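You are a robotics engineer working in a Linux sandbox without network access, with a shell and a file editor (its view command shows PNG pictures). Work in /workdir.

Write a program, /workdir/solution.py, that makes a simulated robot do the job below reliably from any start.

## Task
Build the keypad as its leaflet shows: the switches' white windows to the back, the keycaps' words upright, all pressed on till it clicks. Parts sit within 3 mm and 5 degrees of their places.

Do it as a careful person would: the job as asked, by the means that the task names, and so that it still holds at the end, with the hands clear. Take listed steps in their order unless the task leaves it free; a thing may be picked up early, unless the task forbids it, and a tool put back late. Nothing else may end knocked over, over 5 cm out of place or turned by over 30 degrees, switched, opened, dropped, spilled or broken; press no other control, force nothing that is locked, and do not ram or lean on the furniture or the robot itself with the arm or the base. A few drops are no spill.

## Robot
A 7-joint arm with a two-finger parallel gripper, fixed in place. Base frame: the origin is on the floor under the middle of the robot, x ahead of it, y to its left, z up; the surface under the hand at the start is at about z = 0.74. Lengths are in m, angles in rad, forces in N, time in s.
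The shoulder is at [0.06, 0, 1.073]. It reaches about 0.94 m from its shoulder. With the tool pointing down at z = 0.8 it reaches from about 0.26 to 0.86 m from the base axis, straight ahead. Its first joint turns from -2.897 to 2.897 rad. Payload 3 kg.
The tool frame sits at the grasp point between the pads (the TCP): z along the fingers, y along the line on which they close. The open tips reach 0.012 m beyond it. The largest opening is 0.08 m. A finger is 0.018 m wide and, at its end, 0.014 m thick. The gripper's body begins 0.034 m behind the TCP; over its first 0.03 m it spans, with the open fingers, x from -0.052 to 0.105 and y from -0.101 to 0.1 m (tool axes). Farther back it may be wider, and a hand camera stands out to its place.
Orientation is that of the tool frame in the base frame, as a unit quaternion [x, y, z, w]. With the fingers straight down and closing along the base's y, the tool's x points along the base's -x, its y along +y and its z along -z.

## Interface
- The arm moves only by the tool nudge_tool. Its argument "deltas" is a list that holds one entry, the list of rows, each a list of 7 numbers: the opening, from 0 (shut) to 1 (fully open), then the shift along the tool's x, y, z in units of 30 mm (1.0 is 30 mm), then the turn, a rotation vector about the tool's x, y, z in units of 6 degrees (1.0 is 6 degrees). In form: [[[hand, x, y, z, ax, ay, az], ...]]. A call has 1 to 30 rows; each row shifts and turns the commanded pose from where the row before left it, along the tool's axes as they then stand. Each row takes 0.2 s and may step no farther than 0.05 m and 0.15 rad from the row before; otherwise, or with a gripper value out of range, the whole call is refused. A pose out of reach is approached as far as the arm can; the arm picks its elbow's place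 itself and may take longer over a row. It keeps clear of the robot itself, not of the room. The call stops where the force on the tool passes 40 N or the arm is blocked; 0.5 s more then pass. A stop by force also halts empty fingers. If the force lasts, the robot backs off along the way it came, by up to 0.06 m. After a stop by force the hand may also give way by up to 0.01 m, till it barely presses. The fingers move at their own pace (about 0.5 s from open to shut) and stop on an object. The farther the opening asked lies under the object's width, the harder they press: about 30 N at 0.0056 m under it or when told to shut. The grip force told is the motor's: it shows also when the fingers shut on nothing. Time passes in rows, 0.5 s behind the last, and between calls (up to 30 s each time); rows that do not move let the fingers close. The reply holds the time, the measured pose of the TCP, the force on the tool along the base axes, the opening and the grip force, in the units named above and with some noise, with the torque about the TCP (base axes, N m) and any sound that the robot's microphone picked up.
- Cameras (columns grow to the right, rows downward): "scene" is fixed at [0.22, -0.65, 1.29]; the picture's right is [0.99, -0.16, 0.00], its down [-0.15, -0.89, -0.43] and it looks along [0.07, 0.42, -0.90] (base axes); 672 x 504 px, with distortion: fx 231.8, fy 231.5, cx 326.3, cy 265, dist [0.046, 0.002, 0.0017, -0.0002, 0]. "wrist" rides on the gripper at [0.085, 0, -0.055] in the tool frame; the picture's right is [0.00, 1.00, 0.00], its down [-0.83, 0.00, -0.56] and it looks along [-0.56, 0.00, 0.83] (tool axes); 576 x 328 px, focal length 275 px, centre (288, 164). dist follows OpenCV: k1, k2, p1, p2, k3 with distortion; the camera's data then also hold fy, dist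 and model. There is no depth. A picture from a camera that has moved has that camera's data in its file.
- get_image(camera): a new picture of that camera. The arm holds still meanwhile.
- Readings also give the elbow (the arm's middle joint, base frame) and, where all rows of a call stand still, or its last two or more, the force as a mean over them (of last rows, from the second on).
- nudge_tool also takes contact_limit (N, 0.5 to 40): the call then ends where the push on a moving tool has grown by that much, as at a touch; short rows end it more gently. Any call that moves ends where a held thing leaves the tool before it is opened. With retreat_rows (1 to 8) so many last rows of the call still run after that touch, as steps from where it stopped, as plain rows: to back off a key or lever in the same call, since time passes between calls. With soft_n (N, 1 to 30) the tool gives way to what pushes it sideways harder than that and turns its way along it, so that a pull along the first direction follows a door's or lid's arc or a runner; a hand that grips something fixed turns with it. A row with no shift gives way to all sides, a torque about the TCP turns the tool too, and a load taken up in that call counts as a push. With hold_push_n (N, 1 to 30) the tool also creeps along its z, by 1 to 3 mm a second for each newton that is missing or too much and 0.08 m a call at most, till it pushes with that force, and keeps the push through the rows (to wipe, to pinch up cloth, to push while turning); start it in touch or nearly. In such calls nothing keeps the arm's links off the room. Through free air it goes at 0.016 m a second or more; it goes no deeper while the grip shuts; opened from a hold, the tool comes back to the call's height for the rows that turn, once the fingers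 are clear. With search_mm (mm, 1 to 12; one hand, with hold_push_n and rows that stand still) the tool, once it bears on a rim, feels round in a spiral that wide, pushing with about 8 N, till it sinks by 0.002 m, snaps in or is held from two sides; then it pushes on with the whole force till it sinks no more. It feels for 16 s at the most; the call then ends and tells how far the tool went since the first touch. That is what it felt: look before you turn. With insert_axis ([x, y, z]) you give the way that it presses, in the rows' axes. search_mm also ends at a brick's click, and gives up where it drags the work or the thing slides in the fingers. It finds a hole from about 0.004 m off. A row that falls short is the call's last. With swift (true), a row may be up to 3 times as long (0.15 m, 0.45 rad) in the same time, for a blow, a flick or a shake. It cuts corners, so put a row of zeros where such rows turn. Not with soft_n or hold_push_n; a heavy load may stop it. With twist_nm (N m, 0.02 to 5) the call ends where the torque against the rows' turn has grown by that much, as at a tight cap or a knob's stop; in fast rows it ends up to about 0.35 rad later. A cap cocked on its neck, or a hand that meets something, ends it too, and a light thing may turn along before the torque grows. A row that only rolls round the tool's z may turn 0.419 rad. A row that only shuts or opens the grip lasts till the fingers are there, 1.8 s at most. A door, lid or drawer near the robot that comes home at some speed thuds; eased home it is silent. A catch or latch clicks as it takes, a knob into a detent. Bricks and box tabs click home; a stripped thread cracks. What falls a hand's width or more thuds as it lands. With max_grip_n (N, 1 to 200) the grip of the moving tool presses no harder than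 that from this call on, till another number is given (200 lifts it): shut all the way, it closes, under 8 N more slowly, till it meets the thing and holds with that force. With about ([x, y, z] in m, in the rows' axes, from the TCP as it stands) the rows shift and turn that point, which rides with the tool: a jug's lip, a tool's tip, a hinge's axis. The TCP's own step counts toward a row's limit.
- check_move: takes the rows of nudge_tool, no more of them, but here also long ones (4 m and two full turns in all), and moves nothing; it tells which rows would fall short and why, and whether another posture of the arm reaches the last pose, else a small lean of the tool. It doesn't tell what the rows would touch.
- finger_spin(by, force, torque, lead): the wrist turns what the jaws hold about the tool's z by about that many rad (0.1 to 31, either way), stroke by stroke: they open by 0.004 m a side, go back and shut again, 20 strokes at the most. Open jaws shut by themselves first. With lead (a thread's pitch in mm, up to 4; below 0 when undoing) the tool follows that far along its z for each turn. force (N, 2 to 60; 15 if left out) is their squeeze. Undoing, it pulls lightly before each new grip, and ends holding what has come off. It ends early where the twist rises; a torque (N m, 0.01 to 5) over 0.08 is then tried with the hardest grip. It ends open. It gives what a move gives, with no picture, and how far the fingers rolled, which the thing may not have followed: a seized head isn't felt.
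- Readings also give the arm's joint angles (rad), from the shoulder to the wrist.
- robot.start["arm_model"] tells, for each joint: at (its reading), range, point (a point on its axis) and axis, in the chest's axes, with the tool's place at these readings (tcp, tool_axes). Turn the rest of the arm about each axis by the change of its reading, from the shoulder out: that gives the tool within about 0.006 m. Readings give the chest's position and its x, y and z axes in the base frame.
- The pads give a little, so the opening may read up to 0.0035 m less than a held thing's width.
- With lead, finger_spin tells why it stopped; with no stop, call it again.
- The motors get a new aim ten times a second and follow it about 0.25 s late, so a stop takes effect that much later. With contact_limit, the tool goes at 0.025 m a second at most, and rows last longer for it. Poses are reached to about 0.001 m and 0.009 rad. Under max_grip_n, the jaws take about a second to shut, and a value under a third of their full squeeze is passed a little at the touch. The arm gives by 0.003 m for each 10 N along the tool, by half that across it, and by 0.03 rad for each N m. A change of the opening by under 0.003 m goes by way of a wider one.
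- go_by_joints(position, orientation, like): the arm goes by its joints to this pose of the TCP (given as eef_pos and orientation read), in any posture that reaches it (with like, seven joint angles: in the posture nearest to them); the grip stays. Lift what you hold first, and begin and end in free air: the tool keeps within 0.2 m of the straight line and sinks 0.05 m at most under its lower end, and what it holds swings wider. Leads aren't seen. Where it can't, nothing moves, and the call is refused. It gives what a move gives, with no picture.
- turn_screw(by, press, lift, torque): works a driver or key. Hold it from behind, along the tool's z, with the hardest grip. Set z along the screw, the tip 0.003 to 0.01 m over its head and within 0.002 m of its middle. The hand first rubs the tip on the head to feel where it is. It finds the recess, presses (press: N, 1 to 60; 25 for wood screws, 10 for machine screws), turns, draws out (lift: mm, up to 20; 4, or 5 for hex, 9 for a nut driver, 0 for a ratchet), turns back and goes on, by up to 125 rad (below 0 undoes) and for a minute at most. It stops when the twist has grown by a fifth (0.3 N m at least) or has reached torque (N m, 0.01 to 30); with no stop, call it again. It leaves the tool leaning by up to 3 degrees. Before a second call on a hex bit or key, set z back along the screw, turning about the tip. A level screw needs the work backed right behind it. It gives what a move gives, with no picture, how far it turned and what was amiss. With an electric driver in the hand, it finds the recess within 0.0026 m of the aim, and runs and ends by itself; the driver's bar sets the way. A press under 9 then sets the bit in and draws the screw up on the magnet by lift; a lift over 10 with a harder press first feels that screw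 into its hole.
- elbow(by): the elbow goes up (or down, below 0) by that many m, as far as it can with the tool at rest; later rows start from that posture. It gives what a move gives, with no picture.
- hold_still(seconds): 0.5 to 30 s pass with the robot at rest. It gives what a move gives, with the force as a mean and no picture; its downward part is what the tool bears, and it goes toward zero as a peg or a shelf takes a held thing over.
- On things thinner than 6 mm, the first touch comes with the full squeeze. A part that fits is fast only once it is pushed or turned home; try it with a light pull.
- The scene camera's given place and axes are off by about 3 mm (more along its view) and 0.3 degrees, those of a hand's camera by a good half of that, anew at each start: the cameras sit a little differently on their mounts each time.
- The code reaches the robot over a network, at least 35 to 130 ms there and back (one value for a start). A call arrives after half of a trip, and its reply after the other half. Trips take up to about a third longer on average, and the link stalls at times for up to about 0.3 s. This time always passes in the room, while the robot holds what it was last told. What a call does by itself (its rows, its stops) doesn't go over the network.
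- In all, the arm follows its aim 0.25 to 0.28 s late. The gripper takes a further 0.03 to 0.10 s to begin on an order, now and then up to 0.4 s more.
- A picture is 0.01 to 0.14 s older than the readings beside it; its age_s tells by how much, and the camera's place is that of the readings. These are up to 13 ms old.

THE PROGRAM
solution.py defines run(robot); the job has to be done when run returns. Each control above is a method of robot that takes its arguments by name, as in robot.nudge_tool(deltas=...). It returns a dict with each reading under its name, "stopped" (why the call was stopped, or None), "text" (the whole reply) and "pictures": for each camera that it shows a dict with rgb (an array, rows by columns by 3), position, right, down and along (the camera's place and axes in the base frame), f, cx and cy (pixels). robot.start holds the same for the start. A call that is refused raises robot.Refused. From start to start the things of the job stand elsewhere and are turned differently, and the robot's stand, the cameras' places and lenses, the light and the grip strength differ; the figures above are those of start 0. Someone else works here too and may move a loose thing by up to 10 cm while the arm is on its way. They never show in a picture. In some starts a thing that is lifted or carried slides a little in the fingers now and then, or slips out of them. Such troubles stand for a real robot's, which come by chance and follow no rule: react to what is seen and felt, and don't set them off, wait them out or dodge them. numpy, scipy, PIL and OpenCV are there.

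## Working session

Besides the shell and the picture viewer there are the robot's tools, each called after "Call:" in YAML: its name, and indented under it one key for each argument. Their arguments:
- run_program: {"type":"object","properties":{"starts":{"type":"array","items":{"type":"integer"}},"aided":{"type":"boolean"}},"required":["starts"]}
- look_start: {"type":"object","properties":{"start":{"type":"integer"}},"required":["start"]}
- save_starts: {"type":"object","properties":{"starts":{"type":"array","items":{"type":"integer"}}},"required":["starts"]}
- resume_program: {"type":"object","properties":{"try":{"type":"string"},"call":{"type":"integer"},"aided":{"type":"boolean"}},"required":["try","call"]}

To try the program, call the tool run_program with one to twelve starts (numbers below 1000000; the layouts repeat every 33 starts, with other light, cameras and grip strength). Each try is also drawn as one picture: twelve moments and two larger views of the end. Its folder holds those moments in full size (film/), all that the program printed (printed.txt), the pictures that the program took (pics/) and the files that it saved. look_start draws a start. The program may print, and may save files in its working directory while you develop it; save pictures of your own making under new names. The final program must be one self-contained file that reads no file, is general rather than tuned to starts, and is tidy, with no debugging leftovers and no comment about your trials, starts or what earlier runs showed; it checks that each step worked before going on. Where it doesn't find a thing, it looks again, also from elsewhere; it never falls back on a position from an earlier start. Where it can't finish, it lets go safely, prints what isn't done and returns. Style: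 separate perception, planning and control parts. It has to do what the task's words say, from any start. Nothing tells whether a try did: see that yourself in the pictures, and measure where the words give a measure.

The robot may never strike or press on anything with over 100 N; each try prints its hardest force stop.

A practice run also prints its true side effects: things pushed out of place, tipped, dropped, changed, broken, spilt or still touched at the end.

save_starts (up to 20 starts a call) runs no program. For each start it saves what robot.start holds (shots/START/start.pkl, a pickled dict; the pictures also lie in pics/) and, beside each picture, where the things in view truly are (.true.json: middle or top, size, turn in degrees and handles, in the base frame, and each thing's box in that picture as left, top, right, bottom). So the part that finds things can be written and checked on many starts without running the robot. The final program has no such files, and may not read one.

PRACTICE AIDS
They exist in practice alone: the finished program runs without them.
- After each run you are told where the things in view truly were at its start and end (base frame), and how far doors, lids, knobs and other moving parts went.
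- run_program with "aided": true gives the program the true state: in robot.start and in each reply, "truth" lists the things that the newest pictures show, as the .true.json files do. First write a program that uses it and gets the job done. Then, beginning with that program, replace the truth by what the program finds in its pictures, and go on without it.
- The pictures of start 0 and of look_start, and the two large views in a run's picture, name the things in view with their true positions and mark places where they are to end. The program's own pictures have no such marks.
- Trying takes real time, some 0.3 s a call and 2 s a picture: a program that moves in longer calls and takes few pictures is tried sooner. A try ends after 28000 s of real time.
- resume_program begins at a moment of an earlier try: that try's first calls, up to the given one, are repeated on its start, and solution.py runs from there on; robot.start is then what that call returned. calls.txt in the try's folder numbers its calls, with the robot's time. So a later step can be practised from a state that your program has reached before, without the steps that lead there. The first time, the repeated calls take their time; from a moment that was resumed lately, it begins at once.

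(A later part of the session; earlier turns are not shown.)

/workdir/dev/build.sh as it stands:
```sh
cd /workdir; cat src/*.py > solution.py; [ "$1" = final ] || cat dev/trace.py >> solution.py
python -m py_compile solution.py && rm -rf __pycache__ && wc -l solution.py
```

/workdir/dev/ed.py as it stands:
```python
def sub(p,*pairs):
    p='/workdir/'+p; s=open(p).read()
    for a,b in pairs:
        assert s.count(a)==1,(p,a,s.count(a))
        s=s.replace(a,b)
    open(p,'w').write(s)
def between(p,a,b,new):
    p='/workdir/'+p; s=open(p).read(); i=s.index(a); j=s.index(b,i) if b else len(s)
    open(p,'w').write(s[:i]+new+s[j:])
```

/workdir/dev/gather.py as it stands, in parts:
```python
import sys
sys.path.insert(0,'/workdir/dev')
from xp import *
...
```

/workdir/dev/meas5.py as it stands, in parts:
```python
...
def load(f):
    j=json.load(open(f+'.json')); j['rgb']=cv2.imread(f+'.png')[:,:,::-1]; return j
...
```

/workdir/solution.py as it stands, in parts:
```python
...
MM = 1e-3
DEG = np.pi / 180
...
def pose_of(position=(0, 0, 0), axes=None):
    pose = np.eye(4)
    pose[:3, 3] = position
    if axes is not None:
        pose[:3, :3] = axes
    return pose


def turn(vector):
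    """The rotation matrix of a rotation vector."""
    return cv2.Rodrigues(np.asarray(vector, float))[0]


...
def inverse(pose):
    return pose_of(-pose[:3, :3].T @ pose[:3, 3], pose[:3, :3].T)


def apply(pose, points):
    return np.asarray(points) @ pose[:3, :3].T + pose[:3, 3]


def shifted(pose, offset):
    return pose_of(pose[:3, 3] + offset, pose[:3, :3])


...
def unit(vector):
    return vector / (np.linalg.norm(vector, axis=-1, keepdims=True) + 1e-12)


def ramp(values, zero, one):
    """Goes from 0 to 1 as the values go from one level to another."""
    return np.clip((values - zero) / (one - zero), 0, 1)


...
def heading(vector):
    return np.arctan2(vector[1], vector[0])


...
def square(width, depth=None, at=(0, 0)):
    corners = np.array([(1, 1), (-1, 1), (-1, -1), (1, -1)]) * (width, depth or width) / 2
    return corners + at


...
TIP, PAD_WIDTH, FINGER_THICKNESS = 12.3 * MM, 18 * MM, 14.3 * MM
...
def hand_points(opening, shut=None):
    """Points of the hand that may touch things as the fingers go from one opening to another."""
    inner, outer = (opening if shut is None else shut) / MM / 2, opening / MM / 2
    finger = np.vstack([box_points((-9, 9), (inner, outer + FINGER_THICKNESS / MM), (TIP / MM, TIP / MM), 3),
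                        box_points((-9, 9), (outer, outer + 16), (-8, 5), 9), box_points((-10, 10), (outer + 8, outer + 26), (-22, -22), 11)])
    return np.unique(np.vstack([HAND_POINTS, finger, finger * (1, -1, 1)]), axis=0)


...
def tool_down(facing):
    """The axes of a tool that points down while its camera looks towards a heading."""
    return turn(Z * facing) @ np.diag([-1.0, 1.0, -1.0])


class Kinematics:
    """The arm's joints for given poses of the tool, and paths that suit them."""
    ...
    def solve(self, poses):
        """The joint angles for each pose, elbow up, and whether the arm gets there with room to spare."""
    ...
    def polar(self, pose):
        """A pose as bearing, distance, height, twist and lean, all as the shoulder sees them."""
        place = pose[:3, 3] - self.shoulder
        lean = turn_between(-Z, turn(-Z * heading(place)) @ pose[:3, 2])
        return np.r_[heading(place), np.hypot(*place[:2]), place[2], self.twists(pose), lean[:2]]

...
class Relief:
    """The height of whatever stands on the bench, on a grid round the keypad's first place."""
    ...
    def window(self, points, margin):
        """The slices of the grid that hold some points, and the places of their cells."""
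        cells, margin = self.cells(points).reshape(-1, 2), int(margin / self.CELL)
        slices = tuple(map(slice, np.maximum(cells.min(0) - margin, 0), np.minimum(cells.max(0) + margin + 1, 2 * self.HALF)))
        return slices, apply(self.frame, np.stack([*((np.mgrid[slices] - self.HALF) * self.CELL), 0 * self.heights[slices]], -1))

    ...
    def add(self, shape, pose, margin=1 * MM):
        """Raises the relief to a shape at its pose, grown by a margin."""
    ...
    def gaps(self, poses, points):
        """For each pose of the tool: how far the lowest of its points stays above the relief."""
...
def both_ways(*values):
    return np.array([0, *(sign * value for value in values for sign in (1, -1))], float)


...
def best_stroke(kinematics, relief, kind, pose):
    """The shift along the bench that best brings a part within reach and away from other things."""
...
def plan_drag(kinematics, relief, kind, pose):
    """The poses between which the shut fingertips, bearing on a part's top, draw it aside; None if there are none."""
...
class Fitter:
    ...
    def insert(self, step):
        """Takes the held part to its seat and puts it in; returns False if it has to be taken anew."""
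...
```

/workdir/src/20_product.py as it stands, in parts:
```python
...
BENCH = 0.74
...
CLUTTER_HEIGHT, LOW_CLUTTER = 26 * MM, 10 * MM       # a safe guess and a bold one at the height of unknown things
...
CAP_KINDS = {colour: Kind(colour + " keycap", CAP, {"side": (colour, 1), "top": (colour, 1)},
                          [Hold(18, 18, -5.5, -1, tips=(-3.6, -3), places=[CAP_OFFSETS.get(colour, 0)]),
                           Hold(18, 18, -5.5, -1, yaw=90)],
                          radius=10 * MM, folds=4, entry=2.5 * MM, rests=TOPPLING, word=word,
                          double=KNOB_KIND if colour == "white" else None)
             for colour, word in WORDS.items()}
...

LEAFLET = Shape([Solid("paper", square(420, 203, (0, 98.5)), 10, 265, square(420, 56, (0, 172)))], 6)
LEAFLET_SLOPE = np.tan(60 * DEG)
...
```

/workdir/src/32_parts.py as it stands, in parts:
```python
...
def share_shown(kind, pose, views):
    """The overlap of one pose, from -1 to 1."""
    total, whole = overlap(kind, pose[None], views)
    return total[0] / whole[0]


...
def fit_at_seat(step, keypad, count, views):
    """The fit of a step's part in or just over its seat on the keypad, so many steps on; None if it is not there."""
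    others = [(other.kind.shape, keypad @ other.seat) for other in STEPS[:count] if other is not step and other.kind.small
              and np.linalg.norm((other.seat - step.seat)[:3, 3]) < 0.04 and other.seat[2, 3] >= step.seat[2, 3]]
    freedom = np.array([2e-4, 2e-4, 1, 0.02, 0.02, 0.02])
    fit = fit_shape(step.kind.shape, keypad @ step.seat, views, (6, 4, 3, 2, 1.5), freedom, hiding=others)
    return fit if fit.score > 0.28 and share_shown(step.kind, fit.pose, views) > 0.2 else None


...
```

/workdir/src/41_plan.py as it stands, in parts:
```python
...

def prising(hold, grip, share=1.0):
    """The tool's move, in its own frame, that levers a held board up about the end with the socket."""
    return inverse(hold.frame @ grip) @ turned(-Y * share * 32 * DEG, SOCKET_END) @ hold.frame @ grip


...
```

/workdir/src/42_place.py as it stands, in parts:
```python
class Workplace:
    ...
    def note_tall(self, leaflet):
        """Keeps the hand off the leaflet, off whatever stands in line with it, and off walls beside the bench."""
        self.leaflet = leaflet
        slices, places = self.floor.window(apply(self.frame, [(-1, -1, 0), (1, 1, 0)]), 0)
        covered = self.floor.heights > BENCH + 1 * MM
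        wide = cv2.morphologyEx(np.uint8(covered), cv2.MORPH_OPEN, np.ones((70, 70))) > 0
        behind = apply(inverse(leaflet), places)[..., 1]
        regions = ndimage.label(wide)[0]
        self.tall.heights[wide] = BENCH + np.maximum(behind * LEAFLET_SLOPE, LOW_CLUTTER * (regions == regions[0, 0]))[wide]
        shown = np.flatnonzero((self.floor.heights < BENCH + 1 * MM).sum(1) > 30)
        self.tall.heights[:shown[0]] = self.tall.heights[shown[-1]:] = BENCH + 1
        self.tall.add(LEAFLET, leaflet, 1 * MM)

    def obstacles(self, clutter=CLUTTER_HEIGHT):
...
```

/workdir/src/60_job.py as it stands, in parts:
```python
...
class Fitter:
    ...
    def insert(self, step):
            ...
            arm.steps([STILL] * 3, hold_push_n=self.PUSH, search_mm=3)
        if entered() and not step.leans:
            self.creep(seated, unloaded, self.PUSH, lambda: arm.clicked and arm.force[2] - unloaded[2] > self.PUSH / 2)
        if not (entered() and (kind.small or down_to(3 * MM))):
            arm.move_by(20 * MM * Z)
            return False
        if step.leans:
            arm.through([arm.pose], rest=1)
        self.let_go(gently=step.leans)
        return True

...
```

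```bash
cd /workdir && ls shots/3/pics; head -c 600 shots/3/pics/*scene*.true.json; grep -l leaflet shots/*/pics/*.true.json | wc -l; for f in runs/0[5-9]*/log.txt; do n=$(echo $f | sed 's/.*start\([0-9]*\).*/\1/'); echo $((n%33)) $(grep -m1 "] survey" $f | sed 's/.*leaflet//; s/tilt.*//'); done | sort -n | uniq | awk 'NF>1{a[$1]=a[$1]" |"; for(i=2;i<=NF;i++) a[$1]=a[$1]" "$i} END{for(k in a) print k, a[k]}' | sort -n | sed 's/ 0\. *\]//g; s/\[//g' | cut -c1-200
```

```text
000_scene.json
000_scene.png
000_scene.true.json
000_wrist.json
000_wrist.png
000_wrist.true.json
{"time_s": 0.0, "things": [{"name": "keypad board", "centre": [0.694, -0.142, 0.756], "size": [0.15, 0.058, 0.024], "yaw": -2.0, "tilt": 15, "foot_top_z": [0.737, 0.775], "box": [271, 312, 318, 348]}, {"name": "switch plate", "centre": [0.764, -0.054, 0.759], "size": [0.15, 0.058, 0.005], "yaw": -90.0, "tilt": 8, "foot_top_z": [0.746, 0.771], "box": [279, 287, 316, 317]}, {"name": "key switch", "centre": [0.523, 0.152, 0.755], "size": [0.016, 0.016, 0.019], "yaw": 107.0, "tilt": 0, "foot_top_z": [0.746, 0.765], "box": [208, 302, 214, 307]}, {"name": "red keycap", "centre": [0.795, -0.215, 0.740
1  |  -3.2 258.2 yaw -1.5 |  -3.2 260.2 -0. ] yaw -1.5 |  -5.2 260.2 -0. ] yaw -1.5
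2  | -46. 258. yaw -0.0
3  |  2. 272. -0.] yaw 0.0
4  |  0. 272. yaw 0.0
5  |  2. 252. yaw -0.0
6  | -20. 258. yaw -0.0
7  |  0. 272. yaw -0.0
8  |  9.3 254.3 yaw 1.5
9  |  36. 252. yaw -0.0
10  |  0. 270. yaw 0.0
11  |  0. 270. yaw -0.0 |  0.6 270.1 yaw 0.0 |  2. 272. yaw -0.0
12  |  0. 274. yaw 0.0
13  |  2. 270. yaw 0.0 |  2. 272. -0.] yaw -0.0
14  |  2. 270. yaw -0.0
15  |  2. 272. yaw 0.0
16  |  2. 272. yaw 0.0
17  |  2. 272. yaw -0.0
18  |  22.7 257.5 yaw -1.5
19  | -100.7 253.5 yaw 1.5
20  |  0. 270. yaw -0.0 |  2. 272. yaw 0.0
21  |  0.8 260.1 yaw -1.5
22  | -35.1 265. yaw -1.5
23  |  0. 270. yaw -0.0
24  |  0. 270. yaw 0.0 |  0. 272. yaw 0.0
25  |  11.2 258.4 yaw 1.5
26  |  34. 262. yaw -0.0 |  34. 262. yaw 0.0
27  |  26. 264. yaw 0.0
28  |  0. 258. yaw -0.0 |  2. 258. yaw -0.0 |  2. 258. yaw 0.0
29  |  42. 268. yaw 0.0 |  44. 268. yaw 0.0
30  |  0. 270. yaw -0.0 |  0. 272. yaw -0.0
31  |  0. 270. -0.] yaw -0.0 |  2. 270. yaw 0.0
32  |  38. 268. yaw 0.0
```

```bash
cd /workdir && cat > /tmp/e.py <<'EOF'
import sys
sys.path.insert(0,'/workdir/dev')
from ed import *
sub('src/42_place.py',
('''        self.leaflet = leaflet
        slices, places''','''        self.leaflet = leaflet
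        self.tall.add(LEAFLET, leaflet)
        slices, places'''),
("covered = self.floor.heights > BENCH + 1 * MM","covered = (self.floor.heights > BENCH + 1 * MM) & (self.tall.heights < BENCH + 1 * MM)"),
('''        self.tall.add(LEAFLET, leaflet, 1 * MM)
''',''))
sub('src/20_product.py',("square(420, 203, (0, 98.5)), 10, 265, square(420, 56, (0, 172))","square(426, 203, (0, 98.5)), 10, 265, square(426, 56, (0, 172))"))
sub('src/32_parts.py',("share_shown(step.kind, fit.pose, views) > 0.2 else None","share_shown(step.kind, fit.pose, views) > 0.2 - 0.5 * ramp(fit.score, 0.5, 0.7) else None"))
EOF
python /tmp/e.py && sh dev/build.sh final; cat > /tmp/t.py <<'EOF'
import sys, pickle, time
sys.path.insert(0,'/workdir')
from solution import *
K=Kinematics(pickle.load(open('/workdir/shots/19/start.pkl','rb')))
S=pickle.load(open('/workdir/runs/095_start118/state.pkl','rb'))
frame,sl,h,name,pose,seat=pickle.load(open('/workdir/runs/095_start118/plan545.pkl','rb'))
kind=CAP_KINDS['white']
for extra in (0,2,4,6,8):
    R=Relief(frame,BENCH+LOW_CLUTTER); R.heights[sl]=h
    s2,pl=R.window(pose[:3,3],0.1); R.heights[s2]=np.minimum(R.heights[s2],BENCH+LOW_CLUTTER)
    R.add(LEAFLET,S['leaflet']@pose_of(X*extra*MM))
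    w=plan_drag(K,R,kind,pose)
    print(extra, None if w is None else (K.polar(w[0])/[DEG,1,1,DEG,DEG,DEG], (w[1]-w[0])[:3,3]*1e3))
EOF
python /tmp/t.py
```

```text
2041 solution.py
0 (array([ -3.44419867,   0.82587198,   0.7696644 ,  89.9618674 ,
        30.29923548, -17.52016921]), array([-19.17464211,  -5.68622019,   0.        ]))
2 None
4 None
6 None
8 None
```

```bash
cd /workdir && awk '/STEP switch for the red/{exit} {print}' runs/095_start124/log.txt | grep -v "  fit pick\|  share\|changed by as much" | cut -c1-230 | head -90
```

```text
[   3    8s p1]   find_base 0.77 [558.4 -54.6 752. ] yaw -89.9 tilt 0.0
[  13   26s p6]   refind 0.77 [560.6 -55.8 752. ] yaw -90.2 tilt 0.0 [ 1.15  2.2   0.    0.   -0.   -0.32]
[  29   59s p14]   fit follow_keypad [13, 14] score 0.76 moved [-0.25 -0.05  0.    0.   -0.    0.03]
[  29   59s p14] survey [7, 8, 9, 10, 11, 12] keypad [560.5 -55.5 752. ] yaw -90.2 tilt 0.0 leaflet [ 11.2 258.4   0. ] yaw 1.5 tilt 0.0
[  29   59s p14] STEP board real 44
[  33   66s p16]   seen board [15, 16] [707.4 -74.3 757.5] yaw 49.2 tilt 1.3 edge 0.73 ov 0.85  belief 2.39
[  33   66s p16]   grasp MOUNTS hold 0 r 0.632 twist 58 lean 1 pitch 0 askew 0 open 7.0 tip [-36.   -3.2]
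[  38   82s p17] MISHAP the fingers met something beside the board [0.6838, -0.1021, 0.7682] w 0.065 q [-0.182, 0.714, 0.019, 1.878, -0.024, 0.529, -1.0]
[  57  113s p25]   fit follow_keypad [24, 25] score 0.75 moved [-0.   0.1 -0.   0.  -0.  -0. ]
[  57  113s p25] survey [18, 19, 20, 21, 22, 23] keypad [560.6 -55.5 752. ] yaw -90.2 tilt 0.0 leaflet [ 11.2 258.4   0. ] yaw 1.5 tilt 0.0
[  57  113s p25] STEP board real 85
[  57  113s p25]   fit fit_at_seat [24, 25] score 0.23 moved [ 0.61 -1.21 -0.49 -3.94 -0.14 -0.04]
[  57  113s p25]   INSEAT False
[  61  123s p27]   seen board [26, 27] [707.3 -74.2 757.5] yaw 49.2 tilt 1.4 edge 0.74 ov 0.81  belief 2.46
[  61  123s p27]   grasp MOUNTS hold 0 r 0.625 twist 58 lean 1 pitch 0 askew 0 open 21.0 tip [-36.   -3.2]
[  70  143s p28]   picked w 58.4 off [-0.24  0.   -0.43]
[  71  154s p28]   WEIGHT 0.35
[  73  160s p29]   fit follow_keypad [29] score 0.75 moved [ 0.76 -0.12  0.    0.   -0.   -0.01]
[  73  160s p29]   fit regard_held [29] score 0.55 moved [ 2.29 -0.46 -2.4  -0.1   2.58 -0.54]
[  85  176s p29]   creep -0.3,-0.3,12.2(-0,-0,-0.6) 0.7,-0.0,11.1(-0,0,-0.1) 0.7,-0.0,11.1(-0,0,-0.3) 0.5,-0.2,10.6(-1,-1,1.4) 0.6,-0.3,9.9(-0,-1,1.3) 0.4,-0.6,8.5(-0,-1,-0.6)
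[  96  189s p29]   creep 0.2,-0.5,7.3(-1,-3,0.0) 0.3,-0.5,6.5(-0,-1,0.3) 0.4,-0.7,4.4(0,-1,-0.1) 0.3,-0.4,3.3(0,-0,0.2) -0.1,-0.5,0.5(0,-2,-0.2) 0.3,-0.5,0.4(-1,-3,0.3) -0.2,-0.4,-0.5(1,-3,1.9) -0.3,-0.4,-0.7(-0,-2,2.2) -0.4,-0.4,
[  96  189s p29]   let go [560.3 -16.1 770.2] yaw 90.3 tilt 177.4 F [-0.15  1.7   6.91]
[  99  193s p29]   released 0.1,0.1,-0.0(0,0,-0.3)w61.1 0.3,-0.5,22.0(0,0,0.5)w61.1 0.3,-0.3,22.0(-0,-0,0.2)w61.1
[ 103  200s p31]   fit follow_keypad [30, 31] score 0.70 moved [-0.03 -0.01 -0.    0.   -0.   -0.22]
[ 103  200s p31]   fit fit_at_seat [30, 31] score 0.74 moved [-0.1  -0.05 -0.05 -0.04 -0.13 -0.13]
[ 103  200s p31]   seated board 0.0 ov 0.91 kp [560.6 -55.5 752. ] yaw -90.4 tilt 0.0
[ 121  230s p39]   fit follow_keypad [38, 39] score 0.70 moved [-0.02 -0.03 -0.    0.   -0.    0.07]
[ 121  230s p39] survey [32, 33, 34, 35, 36, 37] keypad [560.6 -55.5 752. ] yaw -90.3 tilt 0.0 leaflet [ 11.2 258.4   0. ] yaw 1.5 tilt 0.0
[ 121  230s p39] STEP plate real 157
[ 125  241s p41]   seen plate [40, 41] [760.9 -54.8 756.9] yaw -89.5 tilt 0.1 edge 0.93 ov 0.62  belief 2.41
[ 125  241s p41]   NO GRASP
[ 125  241s p41]   NO GRASP
[ 125  241s p41]   DRAG
[ 134  265s p43]   seen plate [42, 43] [738.  -53.7 756.3] yaw -89.2 tilt 0.4 edge 0.91 ov 0.83  belief 3.11
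[ 134  265s p43]   grasp MOUNTS hold 0 r 0.680 twist -85 lean 0 pitch 0 askew 0 open 7.0 tip [ 0.  -3.2]
[ 143  281s p44]    stopped stopped in row 5: the held thing left the tool; the commanded pose is now the measured one [0.7374, -0.053, 0.79] [0.1, 0.2, 0.1]
[ 143  281s p44] MISHAP the fingers do not hold the plate as they should [0.7374, -0.053, 0.79] w 0.0 q [0.23, 0.826, -0.349, 1.649, 0.377, 0.731, 1.26]
[ 144  282s p44]   let go [737.4 -52.9 790. ] yaw 90.8 tilt 179.7 F [-0.06 -0.03  0.  ]
[ 147  286s p44]   released 0.1,0.0,-0.0(-0,0,0.1)w4.0 -0.3,0.3,25.9(0,0,-0.2)w4.0 -0.3,0.2,25.5(0,-0,-0.0)w4.0
[ 163  315s p52]   fit follow_keypad [51, 52] score 0.73 moved [-0.09 -0.09 -0.    0.   -0.   -0.1 ]
[ 163  315s p52] survey [45, 46, 47, 48, 49, 50] keypad [560.5 -55.4 752. ] yaw -90.4 tilt 0.0 leaflet [ 11.2 258.4   0. ] yaw 1.5 tilt 0.0
[ 163  315s p52] STEP plate real 223
[ 163  315s p52]   fit fit_at_seat [51, 52] score 0.27 moved [ 0.09 -0.28 -0.63  8.69 -0.15  0.01]
[ 163  315s p52]   INSEAT False
[ 167  325s p54]   seen plate [53, 54] [737.7 -53.4 756.6] yaw -89.3 tilt 0.3 edge 0.94 ov 0.75  belief 2.83
[ 167  325s p54]   grasp MOUNTS hold 0 r 0.679 twist -86 lean 0 pitch 0 askew 0 open 7.0 tip [-12.   -3.2]
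[ 174  340s p55]   picked w 56.9 off [ 0.03  0.   -0.53]
[ 176  343s p56]   fit follow_keypad [56] score 0.68 moved [ 0.62  0.37 -0.   -0.   -0.   -0.01]
[ 176  343s p56]   fit regard_held [56] score 0.83 moved [-0.22  0.05  0.28  1.29  0.8  -0.07]
[ 185  356s p56]   creep 0.4,-0.3,9.6(-0,0,0.2) -0.3,-1.1,8.4(0,0,-0.2) -0.3,-1.0,8.4(0,-0,-0.3) -0.4,-1.0,7.4(-0,0,-0.0) 0.5,-0.4,6.2(-0,-0,-0.2)
[ 189  361s p56]    HEARD snap [0.5601, -0.0435, 0.7751]
[ 192  364s p56]   creep 0.1,-0.4,4.3(-0,-0,-0.6) 0.1,-0.1,2.6(0,-0,-0.5) 0.1,0.0,1.9(-0,-0,0.3) -0.0,-0.6,0.7(-1,-1,0.5) -0.0,-0.6,0.7(-2,1,1.5) -0.0,-0.6,0.7(-3,2,1.9) -0.0,-0.6,0.7(0,0,4.7)
[ 192  364s p56]   let go [560.1 -43.5 775.1] yaw 89.8 tilt 178.6 F [ 0.26 -0.42  4.66]
[ 195  368s p56]   released 0.0,0.0,0.0(-0,-0,0.1)w59.8 -0.3,-0.3,23.2(0,0,0.5)w59.8 -0.2,-0.5,23.6(0,0,-0.0)w59.8
[ 199  375s p58]   fit follow_keypad [57, 58] score 0.65 moved [0.19 0.02 0.   0.   0.   0.17]
[ 199  375s p58]   fit fit_at_seat [57, 58] score 0.86 moved [ 0.06 -0.12  0.63  0.1  -0.13 -0.05]
[ 199  375s p58]   seated plate 0.6 ov 0.77 kp [560.5 -55.6 752. ] yaw -90.3 tilt 0.0
[ 215  402s p66]   fit follow_keypad [65, 66] score 0.63 moved [-0.1  -0.04  0.    0.    0.   -0.  ]
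[ 215  402s p66] survey [59, 60, 61, 62, 63, 64] keypad [560.4 -55.5 752. ] yaw -90.3 tilt 0.0 leaflet [ 11.2 258.4   0. ] yaw 1.5 tilt 0.0
```

```bash
cd /workdir && cat > /tmp/t.py <<'EOF'
import sys, pickle, time
sys.path.insert(0,'/workdir')
from solution import *
np.set_printoptions(suppress=True,precision=1,linewidth=200)
K=Kinematics(pickle.load(open('/workdir/shots/19/start.pkl','rb')))
S=pickle.load(open('/workdir/runs/095_start118/state.pkl','rb'))
frame,sl,h,name,pose,seat=pickle.load(open('/workdir/runs/095_start118/plan545.pkl','rb'))
kind=CAP_KINDS['white']
print(apply(inverse(S['leaflet']),pose[:3,3])*1e3)
for extra in (0,3,6):
    R=Relief(frame,BENCH+LOW_CLUTTER); R.heights[sl]=np.minimum(h,BENCH+LOW_CLUTTER)
    R.add(LEAFLET,S['leaflet']@pose_of(X*extra*MM))
    outward, stroke = heading(pose[:3, 3] - K.shoulder), best_stroke(K, R, kind, pose)
    top = np.r_[pose[:2, 3], apply(pose, kind.shape.corners)[:, 2].max()]
    ends = np.array([(x, y, TIP) for x in np.array([-0.5, 0.5]) * PAD_WIDTH for y in (-FINGER_THICKNESS, FINGER_THICKNESS)])
    ways = np.array(list(itertools.product(np.arange(5, 61, 5) * DEG, both_ways(15, 30, 45, 60, 75, 90) * DEG, np.arange(0, 360, 15) * DEG)))
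    axes = np.array([turn(Z * (outward + side)) @ turn(-Y * lean) @ tool_down(twist) for lean, side, twist in ways])
    levels = axes[:, 2] @ ends.T
    starts = np.array([pose_of(top - rotation @ ends[level < level.min() + 0.1 * MM].mean(0), rotation) for rotation, level in zip(axes, levels)])
    g0=R.gaps(starts,hand_points(0))>-MM; g1=R.gaps(pose_of(stroke)@starts,hand_points(0))>-MM
    k0=K.solve(starts)[1]; k1=K.solve(pose_of(10*MM*Z)@starts)[1]&K.solve(pose_of(stroke)@starts)[1]
    print(extra,'stroke',stroke*1e3,g0.sum(),g1.sum(),k0.sum(),(g0&k0).sum(),(g0&g1&k0&k1).sum()); print(ways[g0&g1&k0&k1][:30].T/DEG)
EOF
python /tmp/t.py
```

```text
[245.8  55.9   5.5]
0 stroke [-19.2  -5.7   0. ] 9 61 1771 1 1
[[35.]
 [60.]
 [30.]]
3 stroke [-19.2  -5.7   0. ] 7 46 1771 0 0
[]
6 stroke [-19.2  -5.7   0. ] 4 37 1771 0 0
[]
```

```bash
cd /workdir && grep -o "^\[[^]]*\].*kp \[.*" runs/095_start124/log.txt | sed 's/ov.*kp//' | cut -c1-110 | head -22; grep "follow_keypad" runs/095_start124/log.txt | awk '{v=$NF; sub(/\]/,"",v); if (v=="") v=$(NF-1); if (v>0.8||v<-0.8) print}' | cut -c1-150 | head -20
```

```text
[ 103  200s p31]   seated board 0.0  [560.6 -55.5 752. ] yaw -90.4 tilt 0.0
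[ 199  375s p58]   seated plate 0.6  [560.5 -55.6 752. ] yaw -90.3 tilt 0.0
[ 283  533s p78]   seated switch for the red key 0.5  [560.5 -55.5 752. ] yaw -90.3 tilt 0.0
[ 323  597s p84]   seated switch for the white key 0.9  [560.5 -55.4 752. ] yaw -90.3 tilt 0.0
[ 363  657s p90]   seated switch for the green key 0.5  [560.5 -55.3 752. ] yaw -90.4 tilt 0.0
[ 402  721s p96]   seated switch for the purple key 0.8  [560.6 -55.4 752. ] yaw -90.3 tilt 0.0
[ 411  742s p98]   seated switch for the purple key 1.0  [560.4 -55.3 752. ] yaw -90.3 tilt 0.0
[ 479  877s p116]   seated switch for the yellow key 0.8  [560.5 -55.5 752. ] yaw -90.3 tilt 0.0
[ 513  934s p122]   seated switch for the orange key 0.7  [560.4 -55.5 752. ] yaw -90.2 tilt 0.0
[ 561 1046s p131]   seated switch for the blue key 1.1  [560.2 -55.6 752. ] yaw -90.3 tilt 0.0
[ 616 1151s p140]   seated orange keycap 0.4  [560.1 -55.4 752. ] yaw -90.3 tilt 0.0
[ 651 1208s p146]   seated purple keycap 0.6  [560.1 -55.3 752. ] yaw -90.3 tilt 0.0
[ 685 1268s p152]   seated white keycap 0.6  [560.2 -55.5 752. ] yaw -90.3 tilt 0.0
[ 750 1392s p168]   seated blue keycap 0.0  [560.3 -55.6 752. ] yaw -90.4 tilt 0.0
[1105 2100s p229]   seated yellow keycap 1.9  [562.6 -56.  752. ] yaw -90.5 tilt 0.0
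[1114 2122s p231]   seated yellow keycap 0.4  [562.9 -56.  752. ] yaw -90.6 tilt 0.0
[2272 4394s p385]   seated green keycap 1.8  [585.6 -59.3 752. ] yaw -102.9 tilt 0.0
[2281 4417s p387]   seated green keycap 0.6  [585.7 -59.2 752. ] yaw -102.9 tilt 0.0
[2315 4483s p393]   seated red keycap 0.5  [585.7 -59.2 752. ] yaw -102.9 tilt 0.0
[2354 4550s p399]   seated front knob 0.1  [585.7 -59.3 752. ] yaw -102.9 tilt 0.0
[2395 4624s p405]   seated back knob 0.1  [585.9 -59.1 752. ] yaw -102.9 tilt 0.0
[2399 4633s p407]   seated orange keycap 0.2  [585.8 -59.3 752. ] yaw -102.9 tilt 0.0
[  73  160s p29]   fit follow_keypad [29] score 0.75 moved [ 0.76 -0.12  0.    0.   -0.   -0.01]
[ 103  200s p31]   fit follow_keypad [30, 31] score 0.70 moved [-0.03 -0.01 -0.    0.   -0.   -0.22]
[ 176  343s p56]   fit follow_keypad [56] score 0.68 moved [ 0.62  0.37 -0.   -0.   -0.   -0.01]
[ 283  533s p78]   fit follow_keypad [77, 78] score 0.66 moved [-0.09  0.51  0.    0.    0.   -0.06]
[ 323  597s p84]   fit follow_keypad [83, 84] score 0.60 moved [-0.27  0.59  0.    0.    0.   -0.05]
[ 338  623s p88]   fit follow_keypad [88] score 0.64 moved [ 0.13 -0.32  0.    0.    0.   -0.06]
[ 363  657s p90]   fit follow_keypad [89, 90] score 0.60 moved [-0.23  0.28  0.    0.    0.   -0.04]
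[ 402  721s p96]   fit follow_keypad [95, 96] score 0.61 moved [-0.27  0.52  0.    0.    0.   -0.19]
[ 411  742s p98]   fit follow_keypad [97, 98] score 0.61 moved [-0.11 -0.21  0.    0.    0.   -0.02]
[ 460  851s p114]   fit follow_keypad [114] score 0.58 moved [ 1.03  0.24  0.    0.   -0.   -0.09]
[ 513  934s p122]   fit follow_keypad [121, 122] score 0.64 moved [ 0.06  0.33  0.    0.    0.   -0.22]
[ 594 1121s p138]   fit follow_keypad [138] score 0.67 moved [-0.9  -0.92  0.   -0.    0.   -0.11]
[ 631 1180s p144]   fit follow_keypad [144] score 0.67 moved [-0.36 -0.85  0.   -0.    0.   -0.16]
[ 685 1268s p152]   fit follow_keypad [151, 152] score 0.59 moved [-0.38  0.39  0.   -0.    0.   -0.04]
[ 720 1334s p163]   fit follow_keypad [162, 163] score 0.61 moved [-0.08  0.15  0.   -0.    0.   -0.03]
[ 731 1364s p166]   fit follow_keypad [166] score 0.63 moved [-0.07 -0.23  0.   -0.    0.   -0.03]
[ 782 1462s p175]   fit follow_keypad [175] score 0.66 moved [-0.01 -0.36  0.   -0.    0.   -0.11]
[ 913 1708s p191]   fit follow_keypad [191] score 0.64 moved [-0.15  0.04  0.   -0.    0.   -0.05]
[ 946 1773s p195]   fit follow_keypad [195] score 0.65 moved [ 0.12  0.26  0.   -0.    0.   -0.06]
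[1048 2000s p223]   fit follow_keypad [223] score 0.65 moved [ 0.66  0.28  0.    0.   -0.   -0.03]
```

```bash
cd /workdir && cat > /tmp/e.py <<'EOF'
import sys
sys.path.insert(0,'/workdir/dev')
from ed import *
s=open('src/41_plan.py').read()
a=s.index('    starts = np.array([pose_of(top - rotation'); b=s.index('def prising')
s=s[:a]+'''    touches = np.array([pose_of(top - rotation @ ends[level < level.min() + 0.1 * MM].mean(0), rotation) for rotation, level in zip(axes, levels)])
    for aside, some in itertools.product(both_ways(4.5) * MM, np.array_split(touches, 10)):
        starts = pose_of(aside * unit(np.cross(Z, stroke))) @ some
        for offset in (0 * Z, 10 * MM * Z, stroke):
            starts = starts[relief.gaps(pose_of(offset) @ starts, hand_points(0)) > -1 * MM]
            if len(starts):
                starts = starts[kinematics.solve(pose_of(offset) @ starts)[1]]
        if len(starts):
            return starts[0], shifted(starts[0], stroke)
    return None


'''+s[b:]
s=s.replace("both_ways(15, 30, 45, 60, 75, 90) * DEG, np.arange(0, 360, 15) * DEG)","np.arange(-90, 91, 10) * DEG, np.arange(0, 360, 10) * DEG)")
open('src/41_plan.py','w').write(s)
EOF
python /tmp/e.py && sh dev/build.sh final; cat > /tmp/t.py <<'EOF'
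import sys, pickle, time
sys.path.insert(0,'/workdir')
from solution import *
np.set_printoptions(suppress=True,precision=2,linewidth=200)
K=Kinematics(pickle.load(open('/workdir/shots/19/start.pkl','rb')))
S=pickle.load(open('/workdir/runs/095_start118/state.pkl','rb'))
frame,sl,h,name,pose,seat=pickle.load(open('/workdir/runs/095_start118/plan545.pkl','rb'))
kind=CAP_KINDS['white']
for extra in (0,2,4,6,8,11):
    R=Relief(frame,BENCH+LOW_CLUTTER); R.heights[sl]=np.minimum(h,BENCH+LOW_CLUTTER)
    R.add(LEAFLET,S['leaflet']@pose_of(X*extra*MM))
    t=time.time(); w=plan_drag(K,R,kind,pose)
    print(extra, None if w is None else (K.polar(w[0])/[DEG,1,1,DEG,DEG,DEG], (w[1]-w[0])[:3,3]*1e3), '%.1f'%(time.time()-t))
EOF
python /tmp/t.py; cat runs/0[6-9]*/log.txt | grep released | python -c "
import sys,re
n=0;bad=[]
for l in sys.stdin:
    w=[float(x) for x in re.findall(r'w([\d.]+)',l)]; n+=1
    if w and w[0]-w[-1]>1.5: bad.append(l.strip()[:150])
print(n,len(bad)); print('\n'.join(bad[:12]))"
```

```text
2043 solution.py
0 (array([ -3.61,   0.83,   0.77,  80.13,  30.35, -17.43]), array([-19.17,  -5.69,   0.  ])) 0.7
2 (array([ -3.08,   0.81,   0.77,  49.59,  37.49, -13.95]), array([-19.17,  -5.69,   0.  ])) 0.7
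4 (array([  -3.93,    0.82,    0.77, -109.55,   42.41,  -15.06]), array([-19.17,  -5.69,   0.  ])) 0.9
6 None 1.3
8 None 1.3
11 None 1.2
810 34
[ 193 1500s p40]   released -0.2,-0.8,1.3(-0,-2,1.8)w23.0 -0.9,-0.4,23.3(1,-0,0.0)w21.4
[ 554  996s p114]   released -0.1,-0.1,-0.0(0,0,0.1)w26.0 -0.8,-0.1,23.4(0,-1,0.3)w21.1 -0.8,-0.1,23.2(-0,-0,-0.0)w21.1
[ 965 1839s p251]   released 0.1,-0.2,-0.0(-0,-0,-0.1)w24.6 0.0,-0.4,25.1(0,-0,0.2)w21.4 -0.1,-0.4,24.9(0,-0,0.1)w21.4
[ 556 1042s p117]   released 0.4,0.6,-0.8(-0,0,1.2)w24.7 -0.1,-0.1,24.0(-1,0,0.2)w20.6 -0.2,-0.1,23.8(0,0,-0.3)w20.6
[ 706 1328s p144]   released 0.1,-0.1,-1.1(0,0,0.0)w22.2 0.8,-1.1,25.0(0,0,-0.5)w20.4 0.9,-1.1,24.9(0,-0,0.2)w20.4
[ 592 1128s p147]   released 0.3,-0.1,-0.1(-0,0,-0.1)w23.8 -0.2,-0.2,23.0(-0,-0,0.8)w18.8 -0.1,-0.2,22.8(-0,-0,-0.1)w18.8
[ 830 1606s p200]   released 0.1,-0.1,0.0(-0,0,0.2)w26.3 0.7,0.4,22.4(-0,-0,-0.2)w21.0 0.7,0.4,22.3(-0,0,0.1)w21.0
[ 328  628s p79]   released 0.0,-0.2,-0.1(-0,0,-0.2)w23.2 -0.4,-0.2,21.9(0,0,-0.6)w18.5 -0.5,-0.2,22.7(0,-0,0.1)w18.5
[ 911 1789s p177]   released 0.7,-0.7,-0.4(-0,0,0.0)w25.3 0.4,-0.4,23.0(-0,-0,-0.9)w21.1 0.5,-0.5,22.9(0,-0,-0.1)w21.1
[1020 1981s p195]   released 0.6,-0.5,-1.0(-0,-0,0.4)w27.3 -0.3,-0.3,24.1(-0,-0,-0.2)w22.1 -0.1,-0.3,23.9(-0,0,0.0)w22.1
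[1056 2046s p201]   released 0.0,-0.3,-0.2(-0,-0,0.0)w27.6 -0.7,0.3,23.6(-1,-1,-0.7)w22.1 -0.6,0.3,23.4(-0,-0,-0.1)w22.1
[  55  150s p17]   released 0.0,-0.3,-0.1(-0,-0,-0.1)w66.0 -0.4,-0.9,24.8(0,-0,0.5)w59.8 -0.2,-0.5,24.6(0,0,-0.4)w59.8
```

```bash
cd /workdir && sed -i 's/square(426, 203/square(424, 203/; s/square(426, 56/square(424, 56/' src/20_product.py && python - <<'EOF'
import pickle,glob,numpy as np
rows=[]
for f in sorted(glob.glob('runs/095*/state.pkl'))+sorted(glob.glob('runs/070*/state.pkl')):
    C=pickle.load(open(f,'rb'))['calls']; n=0;b=0
    for i in range(3,len(C)-2):
        k,kw,r=C[i]
        if k=='nudge_tool' and 'max_grip_n' in kw and kw['deltas'][0][0][0]>0 and C[i-1][0]=='nudge_tool' and C[i-1][1]['deltas'][0][0][0]==0:
            w=[c[2]['width']*1e3 for c in C[i-3:i+3]]; tg=kw['deltas'][0][0][0]*80
            over=w[3]-w[5]>1.5; n+=1;b+=over
            rows.append((over,kw['max_grip_n'],tg,*w,r['clock']-C[i-1][2]['clock']))
    print(f.split('/')[1],n,b,end='; ')
R=np.array(rows,float); np.set_printoptions(suppress=True,precision=1,linewidth=200)
print(); print(R[R[:,0]>0]); print(R[R[:,0]==0][::40])
print(np.percentile(R[R[:,0]==0][:,-1],[5,50,95,99]))
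EOF
```

```text
095_start112 33 2; 095_start113 24 0; 095_start114 27 1; 095_start115 32 5; 095_start116 68 2; 095_start117 33 1; 095_start118 16 0; 095_start119 45 0; 095_start120 38 1; 095_start122 36 4; 095_start124 65 0; 070_start100 27 2; 070_start104 31 0; 070_start106 28 0; 070_start107 29 0; 070_start108 23 0; 070_start109 28 2; 070_start110 22 0; 070_start92 26 2; 070_start94 26 0; 070_start95 30 4; 
[[ 1.  20.  20.6 17.  17.1 17.1 24.4 20.7 20.7  1.2]
 [ 1.  20.  20.8 17.3 17.3 17.3 23.2 20.4 20.4  1.4]
 [ 1.  20.  18.4 14.9 14.9 14.9 26.8 18.6 18.6  0.9]
 [ 1.  20.  18.2 14.7 14.7 14.7 20.6 18.7 18.7  1.7]
 [ 1.  20.  18.4 14.9 14.9 14.9 20.7 18.4 18.4  1.3]
 [ 1.  20.  18.4 14.9 14.9 14.9 23.4 18.7 18.7  1.9]
 [ 1.  20.  18.5 15.  15.  15.  21.3 18.6 18.6  1.3]
 [ 1.  20.  21.  17.5 17.5 17.5 23.5 21.2 21.2  1.7]
 [ 1.  20.   3.7 17.4  0.2  0.2  8.9  3.1  4.1  1.5]
 [ 1.  20.  20.8 17.3 17.3 17.3 26.1 20.8 20.8  1.2]
 [ 1.  20.  18.7 15.2 15.2 15.2 23.3 18.2 18.2  1.3]
 [ 1.  20.  20.9 17.4 17.4 17.4 23.7 21.1 21.1  1.2]
 [ 1.  20.  21.  17.5 17.6 17.5 26.1 21.3 21.3  1.8]
 [ 1.  20.  20.8 17.3 17.3 17.3 26.  20.  20.   1.3]
 [ 1.  20.  21.  17.5 17.5 17.5 26.5 20.3 20.3  1.3]
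 [ 1.  20.  22.5 19.  19.  19.  27.3 22.4 22.4  1.3]
 [ 1.  20.  20.8 17.3 17.3 17.3 26.  21.1 21.1  1.7]
 [ 1.  20.  21.  17.5 17.5 17.5 24.6 21.4 21.4  1.3]
 [ 1.  20.  20.6 17.1 17.1 17.1 24.7 20.6 20.6  1.6]
 [ 1.  20.  20.7 17.2 17.2 17.2 22.2 20.4 20.4  1.4]
 [ 1.  20.  18.3 14.8 14.8 14.8 23.8 18.8 18.8  1.7]
 [ 1.  20.  20.8 17.3 17.3 17.3 26.3 21.  21.   1.7]
 [ 1.  20.  18.2 14.7 14.7 14.7 23.2 18.5 18.5  1.7]
 [ 1.  20.  20.7 17.2 17.2 17.2 25.3 21.1 21.1  1.4]
 [ 1.  20.  22.2 18.7 18.7 18.7 27.3 22.1 22.1  1.4]
 [ 1.  20.  22.3 18.7 18.8 18.8 27.6 22.1 22.1  1.8]]
[[ 0.  20.  60.6 57.1 57.1 57.1 60.8 60.8 60.8  1.3]
 [ 0.  20.  18.2 14.7 14.7 14.7 18.4 18.4 18.4  1.9]
 [ 0.  20.  23.  19.5 19.5 19.5 23.2 23.2 23.2  1.8]
 [ 0.  20.  20.8 17.3 17.3 17.3 20.4 20.4 20.4  1.7]
 [ 0.  20.  20.9 17.4 17.4 17.4 21.5 21.5 21.5  1.3]
 [ 0.  20.  21.2 17.7 17.7 17.7 20.8 20.8 20.8  1.3]
 [ 0.  20.  20.8 17.3 17.3 17.3 20.6 20.6 20.6  1.8]
 [ 0.  20.  20.9 17.4 17.4 17.4 20.6 20.6 20.6  1.2]
 [ 0.  20.  20.7 17.2 17.2 17.2 20.2 20.2 20.2  1.3]
 [ 0.  20.  21.  17.5 17.5 17.5 21.4 21.4 21.4  1. ]
 [ 0.  20.  22.2 18.7 18.7 18.7 22.4 22.4 22.4  1.7]
 [ 0.  20.  20.5 17.  17.  17.  20.3 20.3 20.3  1.3]
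 [ 0.   1.  20.7 17.2 17.2 17.2 21.1 20.8 20.8  1.4]
 [ 0.  20.  18.1 14.6 14.6 14.6 17.6 17.6 17.6  2.1]
 [ 0.  20.  22.7 19.2 19.2 19.2 22.9 22.9 22.9  1.3]
 [ 0.  20.  20.8 17.3 17.3 17.3 20.7 20.7 20.7  1.4]
 [ 0.  20.  18.6 15.1 15.1 15.1 19.4 19.4 19.4  1.4]]
[1.  1.4 1.9 2.1]
```

```bash
cd /workdir && cat > solution.py <<'EOF'
def run(robot):
    for force in (20, 1, 5):
        for base in (0,):
            out = []
            for k in range(14):
                robot.nudge_tool(deltas=[[[0, 0, 0, 0, 0, 0, 0]]], max_grip_n=20)
                r = robot.nudge_tool(deltas=[[[0, 0, 0, 0, 0, 0, 0]] * 5])
                h = (r["width"] + 0.0035) / 0.08
                a = robot.nudge_tool(deltas=[[[h, 0.01 * (-1) ** k, 0, 0, 0, 0, 0]] * (1 + k % 2)], max_grip_n=force)
                b = robot.hold_still(seconds=0.5)
                c = robot.hold_still(seconds=0.5)
                out.append("%.1f:%.1f/%.1f/%.1f" % (a["clock"] - r["clock"], a["width"] * 1e3, b["width"] * 1e3, c["width"] * 1e3))
            print(force, " ".join(out))
EOF
```

```text
(no output)
```

Call:
run_program:
  starts: [19]
  aided: true

```text
start 19: the program ran to its end; ended at 239 s after 210 calls; force stops 0; side effects: none; picture: runs/096_start19/film.png
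truly, at the start (base frame, m): keypad board middle [0.699, 0.142, 0.765], turned -50.0 degrees; switch plate middle [0.759, 0.096, 0.754], turned -90.0 degrees; key switch middle [0.417, 0.228, 0.749], turned 7.0 degrees; red keycap middle [0.489, 0.029, 0.745], turned 58.0 degrees; key switch middle [0.392, 0.126, 0.749], turned -148.0 degrees; green keycap middle [0.813, -0.055, 0.745], turned 166.0 degrees; key switch middle [0.478, 0.282, 0.748], turned -68.0 degrees; yellow keycap middle [0.547, -0.162, 0.751], turned -180.0 degrees; key switch middle [0.65, 0.377, 0.749], turned 71.0 degrees; blue keycap middle [0.772, -0.061, 0.745], turned 106.0 degrees; key switch middle [0.443, 0.103, 0.749], turned -82.0 degrees; white keycap middle [0.875, -0.05, 0.745], turned -96.0 degrees; key switch middle [0.48, 0.142, 0.749], turned 126.0 degrees; purple keycap middle [0.594, -0.012, 0.745], turned -2.0 degrees; key switch middle [0.481, 0.331, 0.749], turned -67.0 degrees; orange keycap middle [0.743, -0.015, 0.745], turned -110.0 degrees
truly, at the end (base frame, m): keypad board middle [0.699, 0.142, 0.765], turned -50.0 degrees; switch plate middle [0.759, 0.096, 0.754], turned -90.0 degrees; key switch middle [0.417, 0.228, 0.749], turned 7.0 degrees; red keycap middle [0.489, 0.029, 0.745], turned 58.0 degrees; key switch middle [0.392, 0.126, 0.749], turned -148.0 degrees; green keycap middle [0.813, -0.055, 0.745], turned 166.0 degrees; key switch middle [0.478, 0.282, 0.748], turned -68.0 degrees; yellow keycap middle [0.547, -0.162, 0.751], turned -180.0 degrees; key switch middle [0.65, 0.377, 0.749], turned 71.0 degrees; blue keycap middle [0.772, -0.061, 0.745], turned 106.0 degrees; key switch middle [0.443, 0.103, 0.749], turned -82.0 degrees;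 white keycap middle [0.875, -0.05, 0.745], turned -96.0 degrees; key switch middle [0.48, 0.142, 0.749], turned 126.0 degrees; purple keycap middle [0.594, -0.012, 0.745], turned -2.0 degrees; key switch middle [0.481, 0.331, 0.749], turned -67.0 degrees; orange keycap middle [0.743, -0.015, 0.745], turned -110.0 degrees
20 0.8:4.1/4.1/4.1 1.0:3.9/3.9/3.9 1.0:4.2/4.2/4.2 0.9:4.0/4.0/4.0 1.0:4.2/4.2/4.2 1.2:4.1/4.1/4.1 1.0:3.9/3.9/3.9 1.1:4.1/4.1/4.1 1.0:3.8/3.8/3.8 1.2:4.0/4.0/4.0 0.9:4.0/4.0/4.0 1.2:3.8/3.8/3.8 1.2:4.2/4.2/4.2 1.1:3.7/3.7/3.7
1 0.7:4.1/4.1/4.1 1.2:4.0/4.0/4.0 0.8:3.8/3.8/3.8 1.2:4.0/4.0/4.0 0.9:4.2/4.2/4.2 0.9:3.8/3.8/3.8 1.0:3.9/3.9/3.9 1.1:4.0/4.0/4.0 1.1:4.2/4.2/4.2 1.2:3.8/3.8/3.8 1.3:4.1/4.1/4.1 1.1:4.1/4.1/4.1 0.9:3.9/3.9/3.9 1.0:3.9/3.9/3.9
5 0.8:3.8/3.8/3.8 1.2:4.0/4.0/4.0 0.9:4.0/4.0/4.0 1.1:4.1/4.1/4.1 1.0:3.7/3.7/3.7 1.1:4.3/4.3/4.3 0.8:4.0/4.0/4.0 1.2:3.8/3.8/3.8 0.9:3.9/3.9/3.9 1.0:3.9/3.9/3.9 1.0:4.3/4.3/4.3 1.2:3.9/3.9/3.9 1.0:4.3/4.3/4.3 1.1:3.9/3.9/3.9
```

```bash
cd /workdir && python - <<'EOF'
import pickle,glob,numpy as np
rows=[]
for f in sorted(glob.glob('runs/0[4-9]*/state.pkl')):
    try: C=pickle.load(open(f,'rb'))['calls']
    except Exception: continue
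    for i in range(3,len(C)-2):
        k,kw,r=C[i]
        if k=='nudge_tool' and 'max_grip_n' in kw and 0<kw['deltas'][0][0][0]<0.4 and C[i-1][0]=='nudge_tool' and C[i-1][1]['deltas'][0][0][0]==0:
            w=[c[2]['width']*1e3 for c in C[i-1:i+2]]; tg=kw['deltas'][0][0][0]*80
            rows.append((w[1]-tg>1.5,kw['max_grip_n'],tg,*w,r['clock']-C[i-1][2]['clock'],r['eef_pos'][2]>0.775,np.linalg.norm(r['force']),'pop' in str(r.get('heard')),bool(r['stopped'])))
R=np.array(rows,float); np.set_printoptions(suppress=True,precision=1,linewidth=200)
for g in np.unique(R[:,1]):
    Q=R[R[:,1]==g]; print(g,len(Q),Q[:,0].sum(),'dur',np.percentile(Q[:,6],[5,50,95]),'w-tg',np.percentile(Q[:,4]-Q[:,2],[0,5,50,95,100]),'pops',Q[:,9].sum(),'stops',Q[:,10].sum())
print(R[(R[:,0]>0)&(R[:,7]>0)])
EOF
```

```text
1.0 40 0.0 dur [1.3 1.4 1.7] w-tg [-2.1 -1.6 -0.2  0.8  1.1] pops 0.0 stops 0.0
20.0 677 31.0 dur [1.  1.3 1.8] w-tg [-1.  -0.6  0.1  1.1  8.4] pops 2.0 stops 1.0
[[ 1.  20.  20.8 17.3 26.  21.1  1.7  1.   0.7  0.   0. ]
 [ 1.  20.  20.6 17.1 24.7 20.6  1.6  1.   1.2  0.   0. ]
 [ 1.  20.  18.3 14.8 23.8 18.8  1.7  1.   1.3  0.   0. ]
 [ 1.  20.  20.8 17.3 26.3 21.   1.7  1.   1.4  0.   0. ]
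 [ 1.  20.  20.9 17.4 22.8 21.4  1.4  1.   0.5  0.   0. ]
 [ 1.  20.  18.2 14.7 23.2 18.5  1.7  1.   1.7  0.   0. ]
 [ 1.  20.  22.2 18.7 27.3 22.1  1.4  1.   0.7  0.   0. ]
 [ 1.  20.  22.3 18.8 27.6 22.1  1.8  1.   0.8  0.   0. ]
 [ 1.  20.   8.1  4.6 14.1  7.9  1.4  1.   0.5  0.   0. ]
 [ 1.  20.   8.3  4.8 14.9  9.4  1.4  1.   0.7  0.   0. ]
 [ 1.  20.  18.4 14.9 26.8 18.6  0.9  1.   0.9  0.   1. ]
 [ 1.  20.  20.7 17.2 22.4 21.2  1.8  1.   0.3  0.   0. ]
 [ 1.  20.  18.2 14.7 20.6 18.7  1.7  1.   0.3  0.   0. ]
 [ 1.  20.  18.4 14.9 23.4 18.7  1.9  1.   1.5  0.   0. ]
 [ 1.  20.  21.  17.5 23.5 21.2  1.7  1.   0.7  0.   0. ]
 [ 1.  20.   3.7  0.2  8.9  3.1  1.5  1.   0.8  0.   0. ]
 [ 1.  20.  21.  17.5 22.6 21.7  1.7  1.   0.6  0.   0. ]
 [ 1.  20.  21.  17.5 26.1 21.3  1.8  1.   0.6  0.   0. ]
 [ 1.  20.  22.5 19.  27.3 22.4  1.3  1.   0.6  0.   0. ]]
```

```bash
cd /workdir && sed -i 's/self.let_go(gently=step.leans)/self.let_go(gently=kind.small)/' src/60_job.py && sh dev/build.sh && rm -rf bak/src_097 && cp -r src bak/src_097 && cat > /tmp/mon.sh <<'EOF'
for i in $(seq 1 400); do echo "$(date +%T) $(free -m | awk '/Mem/{print $3, $7}') $(ps -eo rss,comm | awk '/python/{n++; s+=$1; if($1>m)m=$1} END{print n, s/1024, m/1024}')"; sleep 10; done > /tmp/mon.txt
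EOF
setsid nohup sh /tmp/mon.sh >/dev/null 2>&1 &
sleep 1; echo started
```

```text
2131 solution.py
started
```

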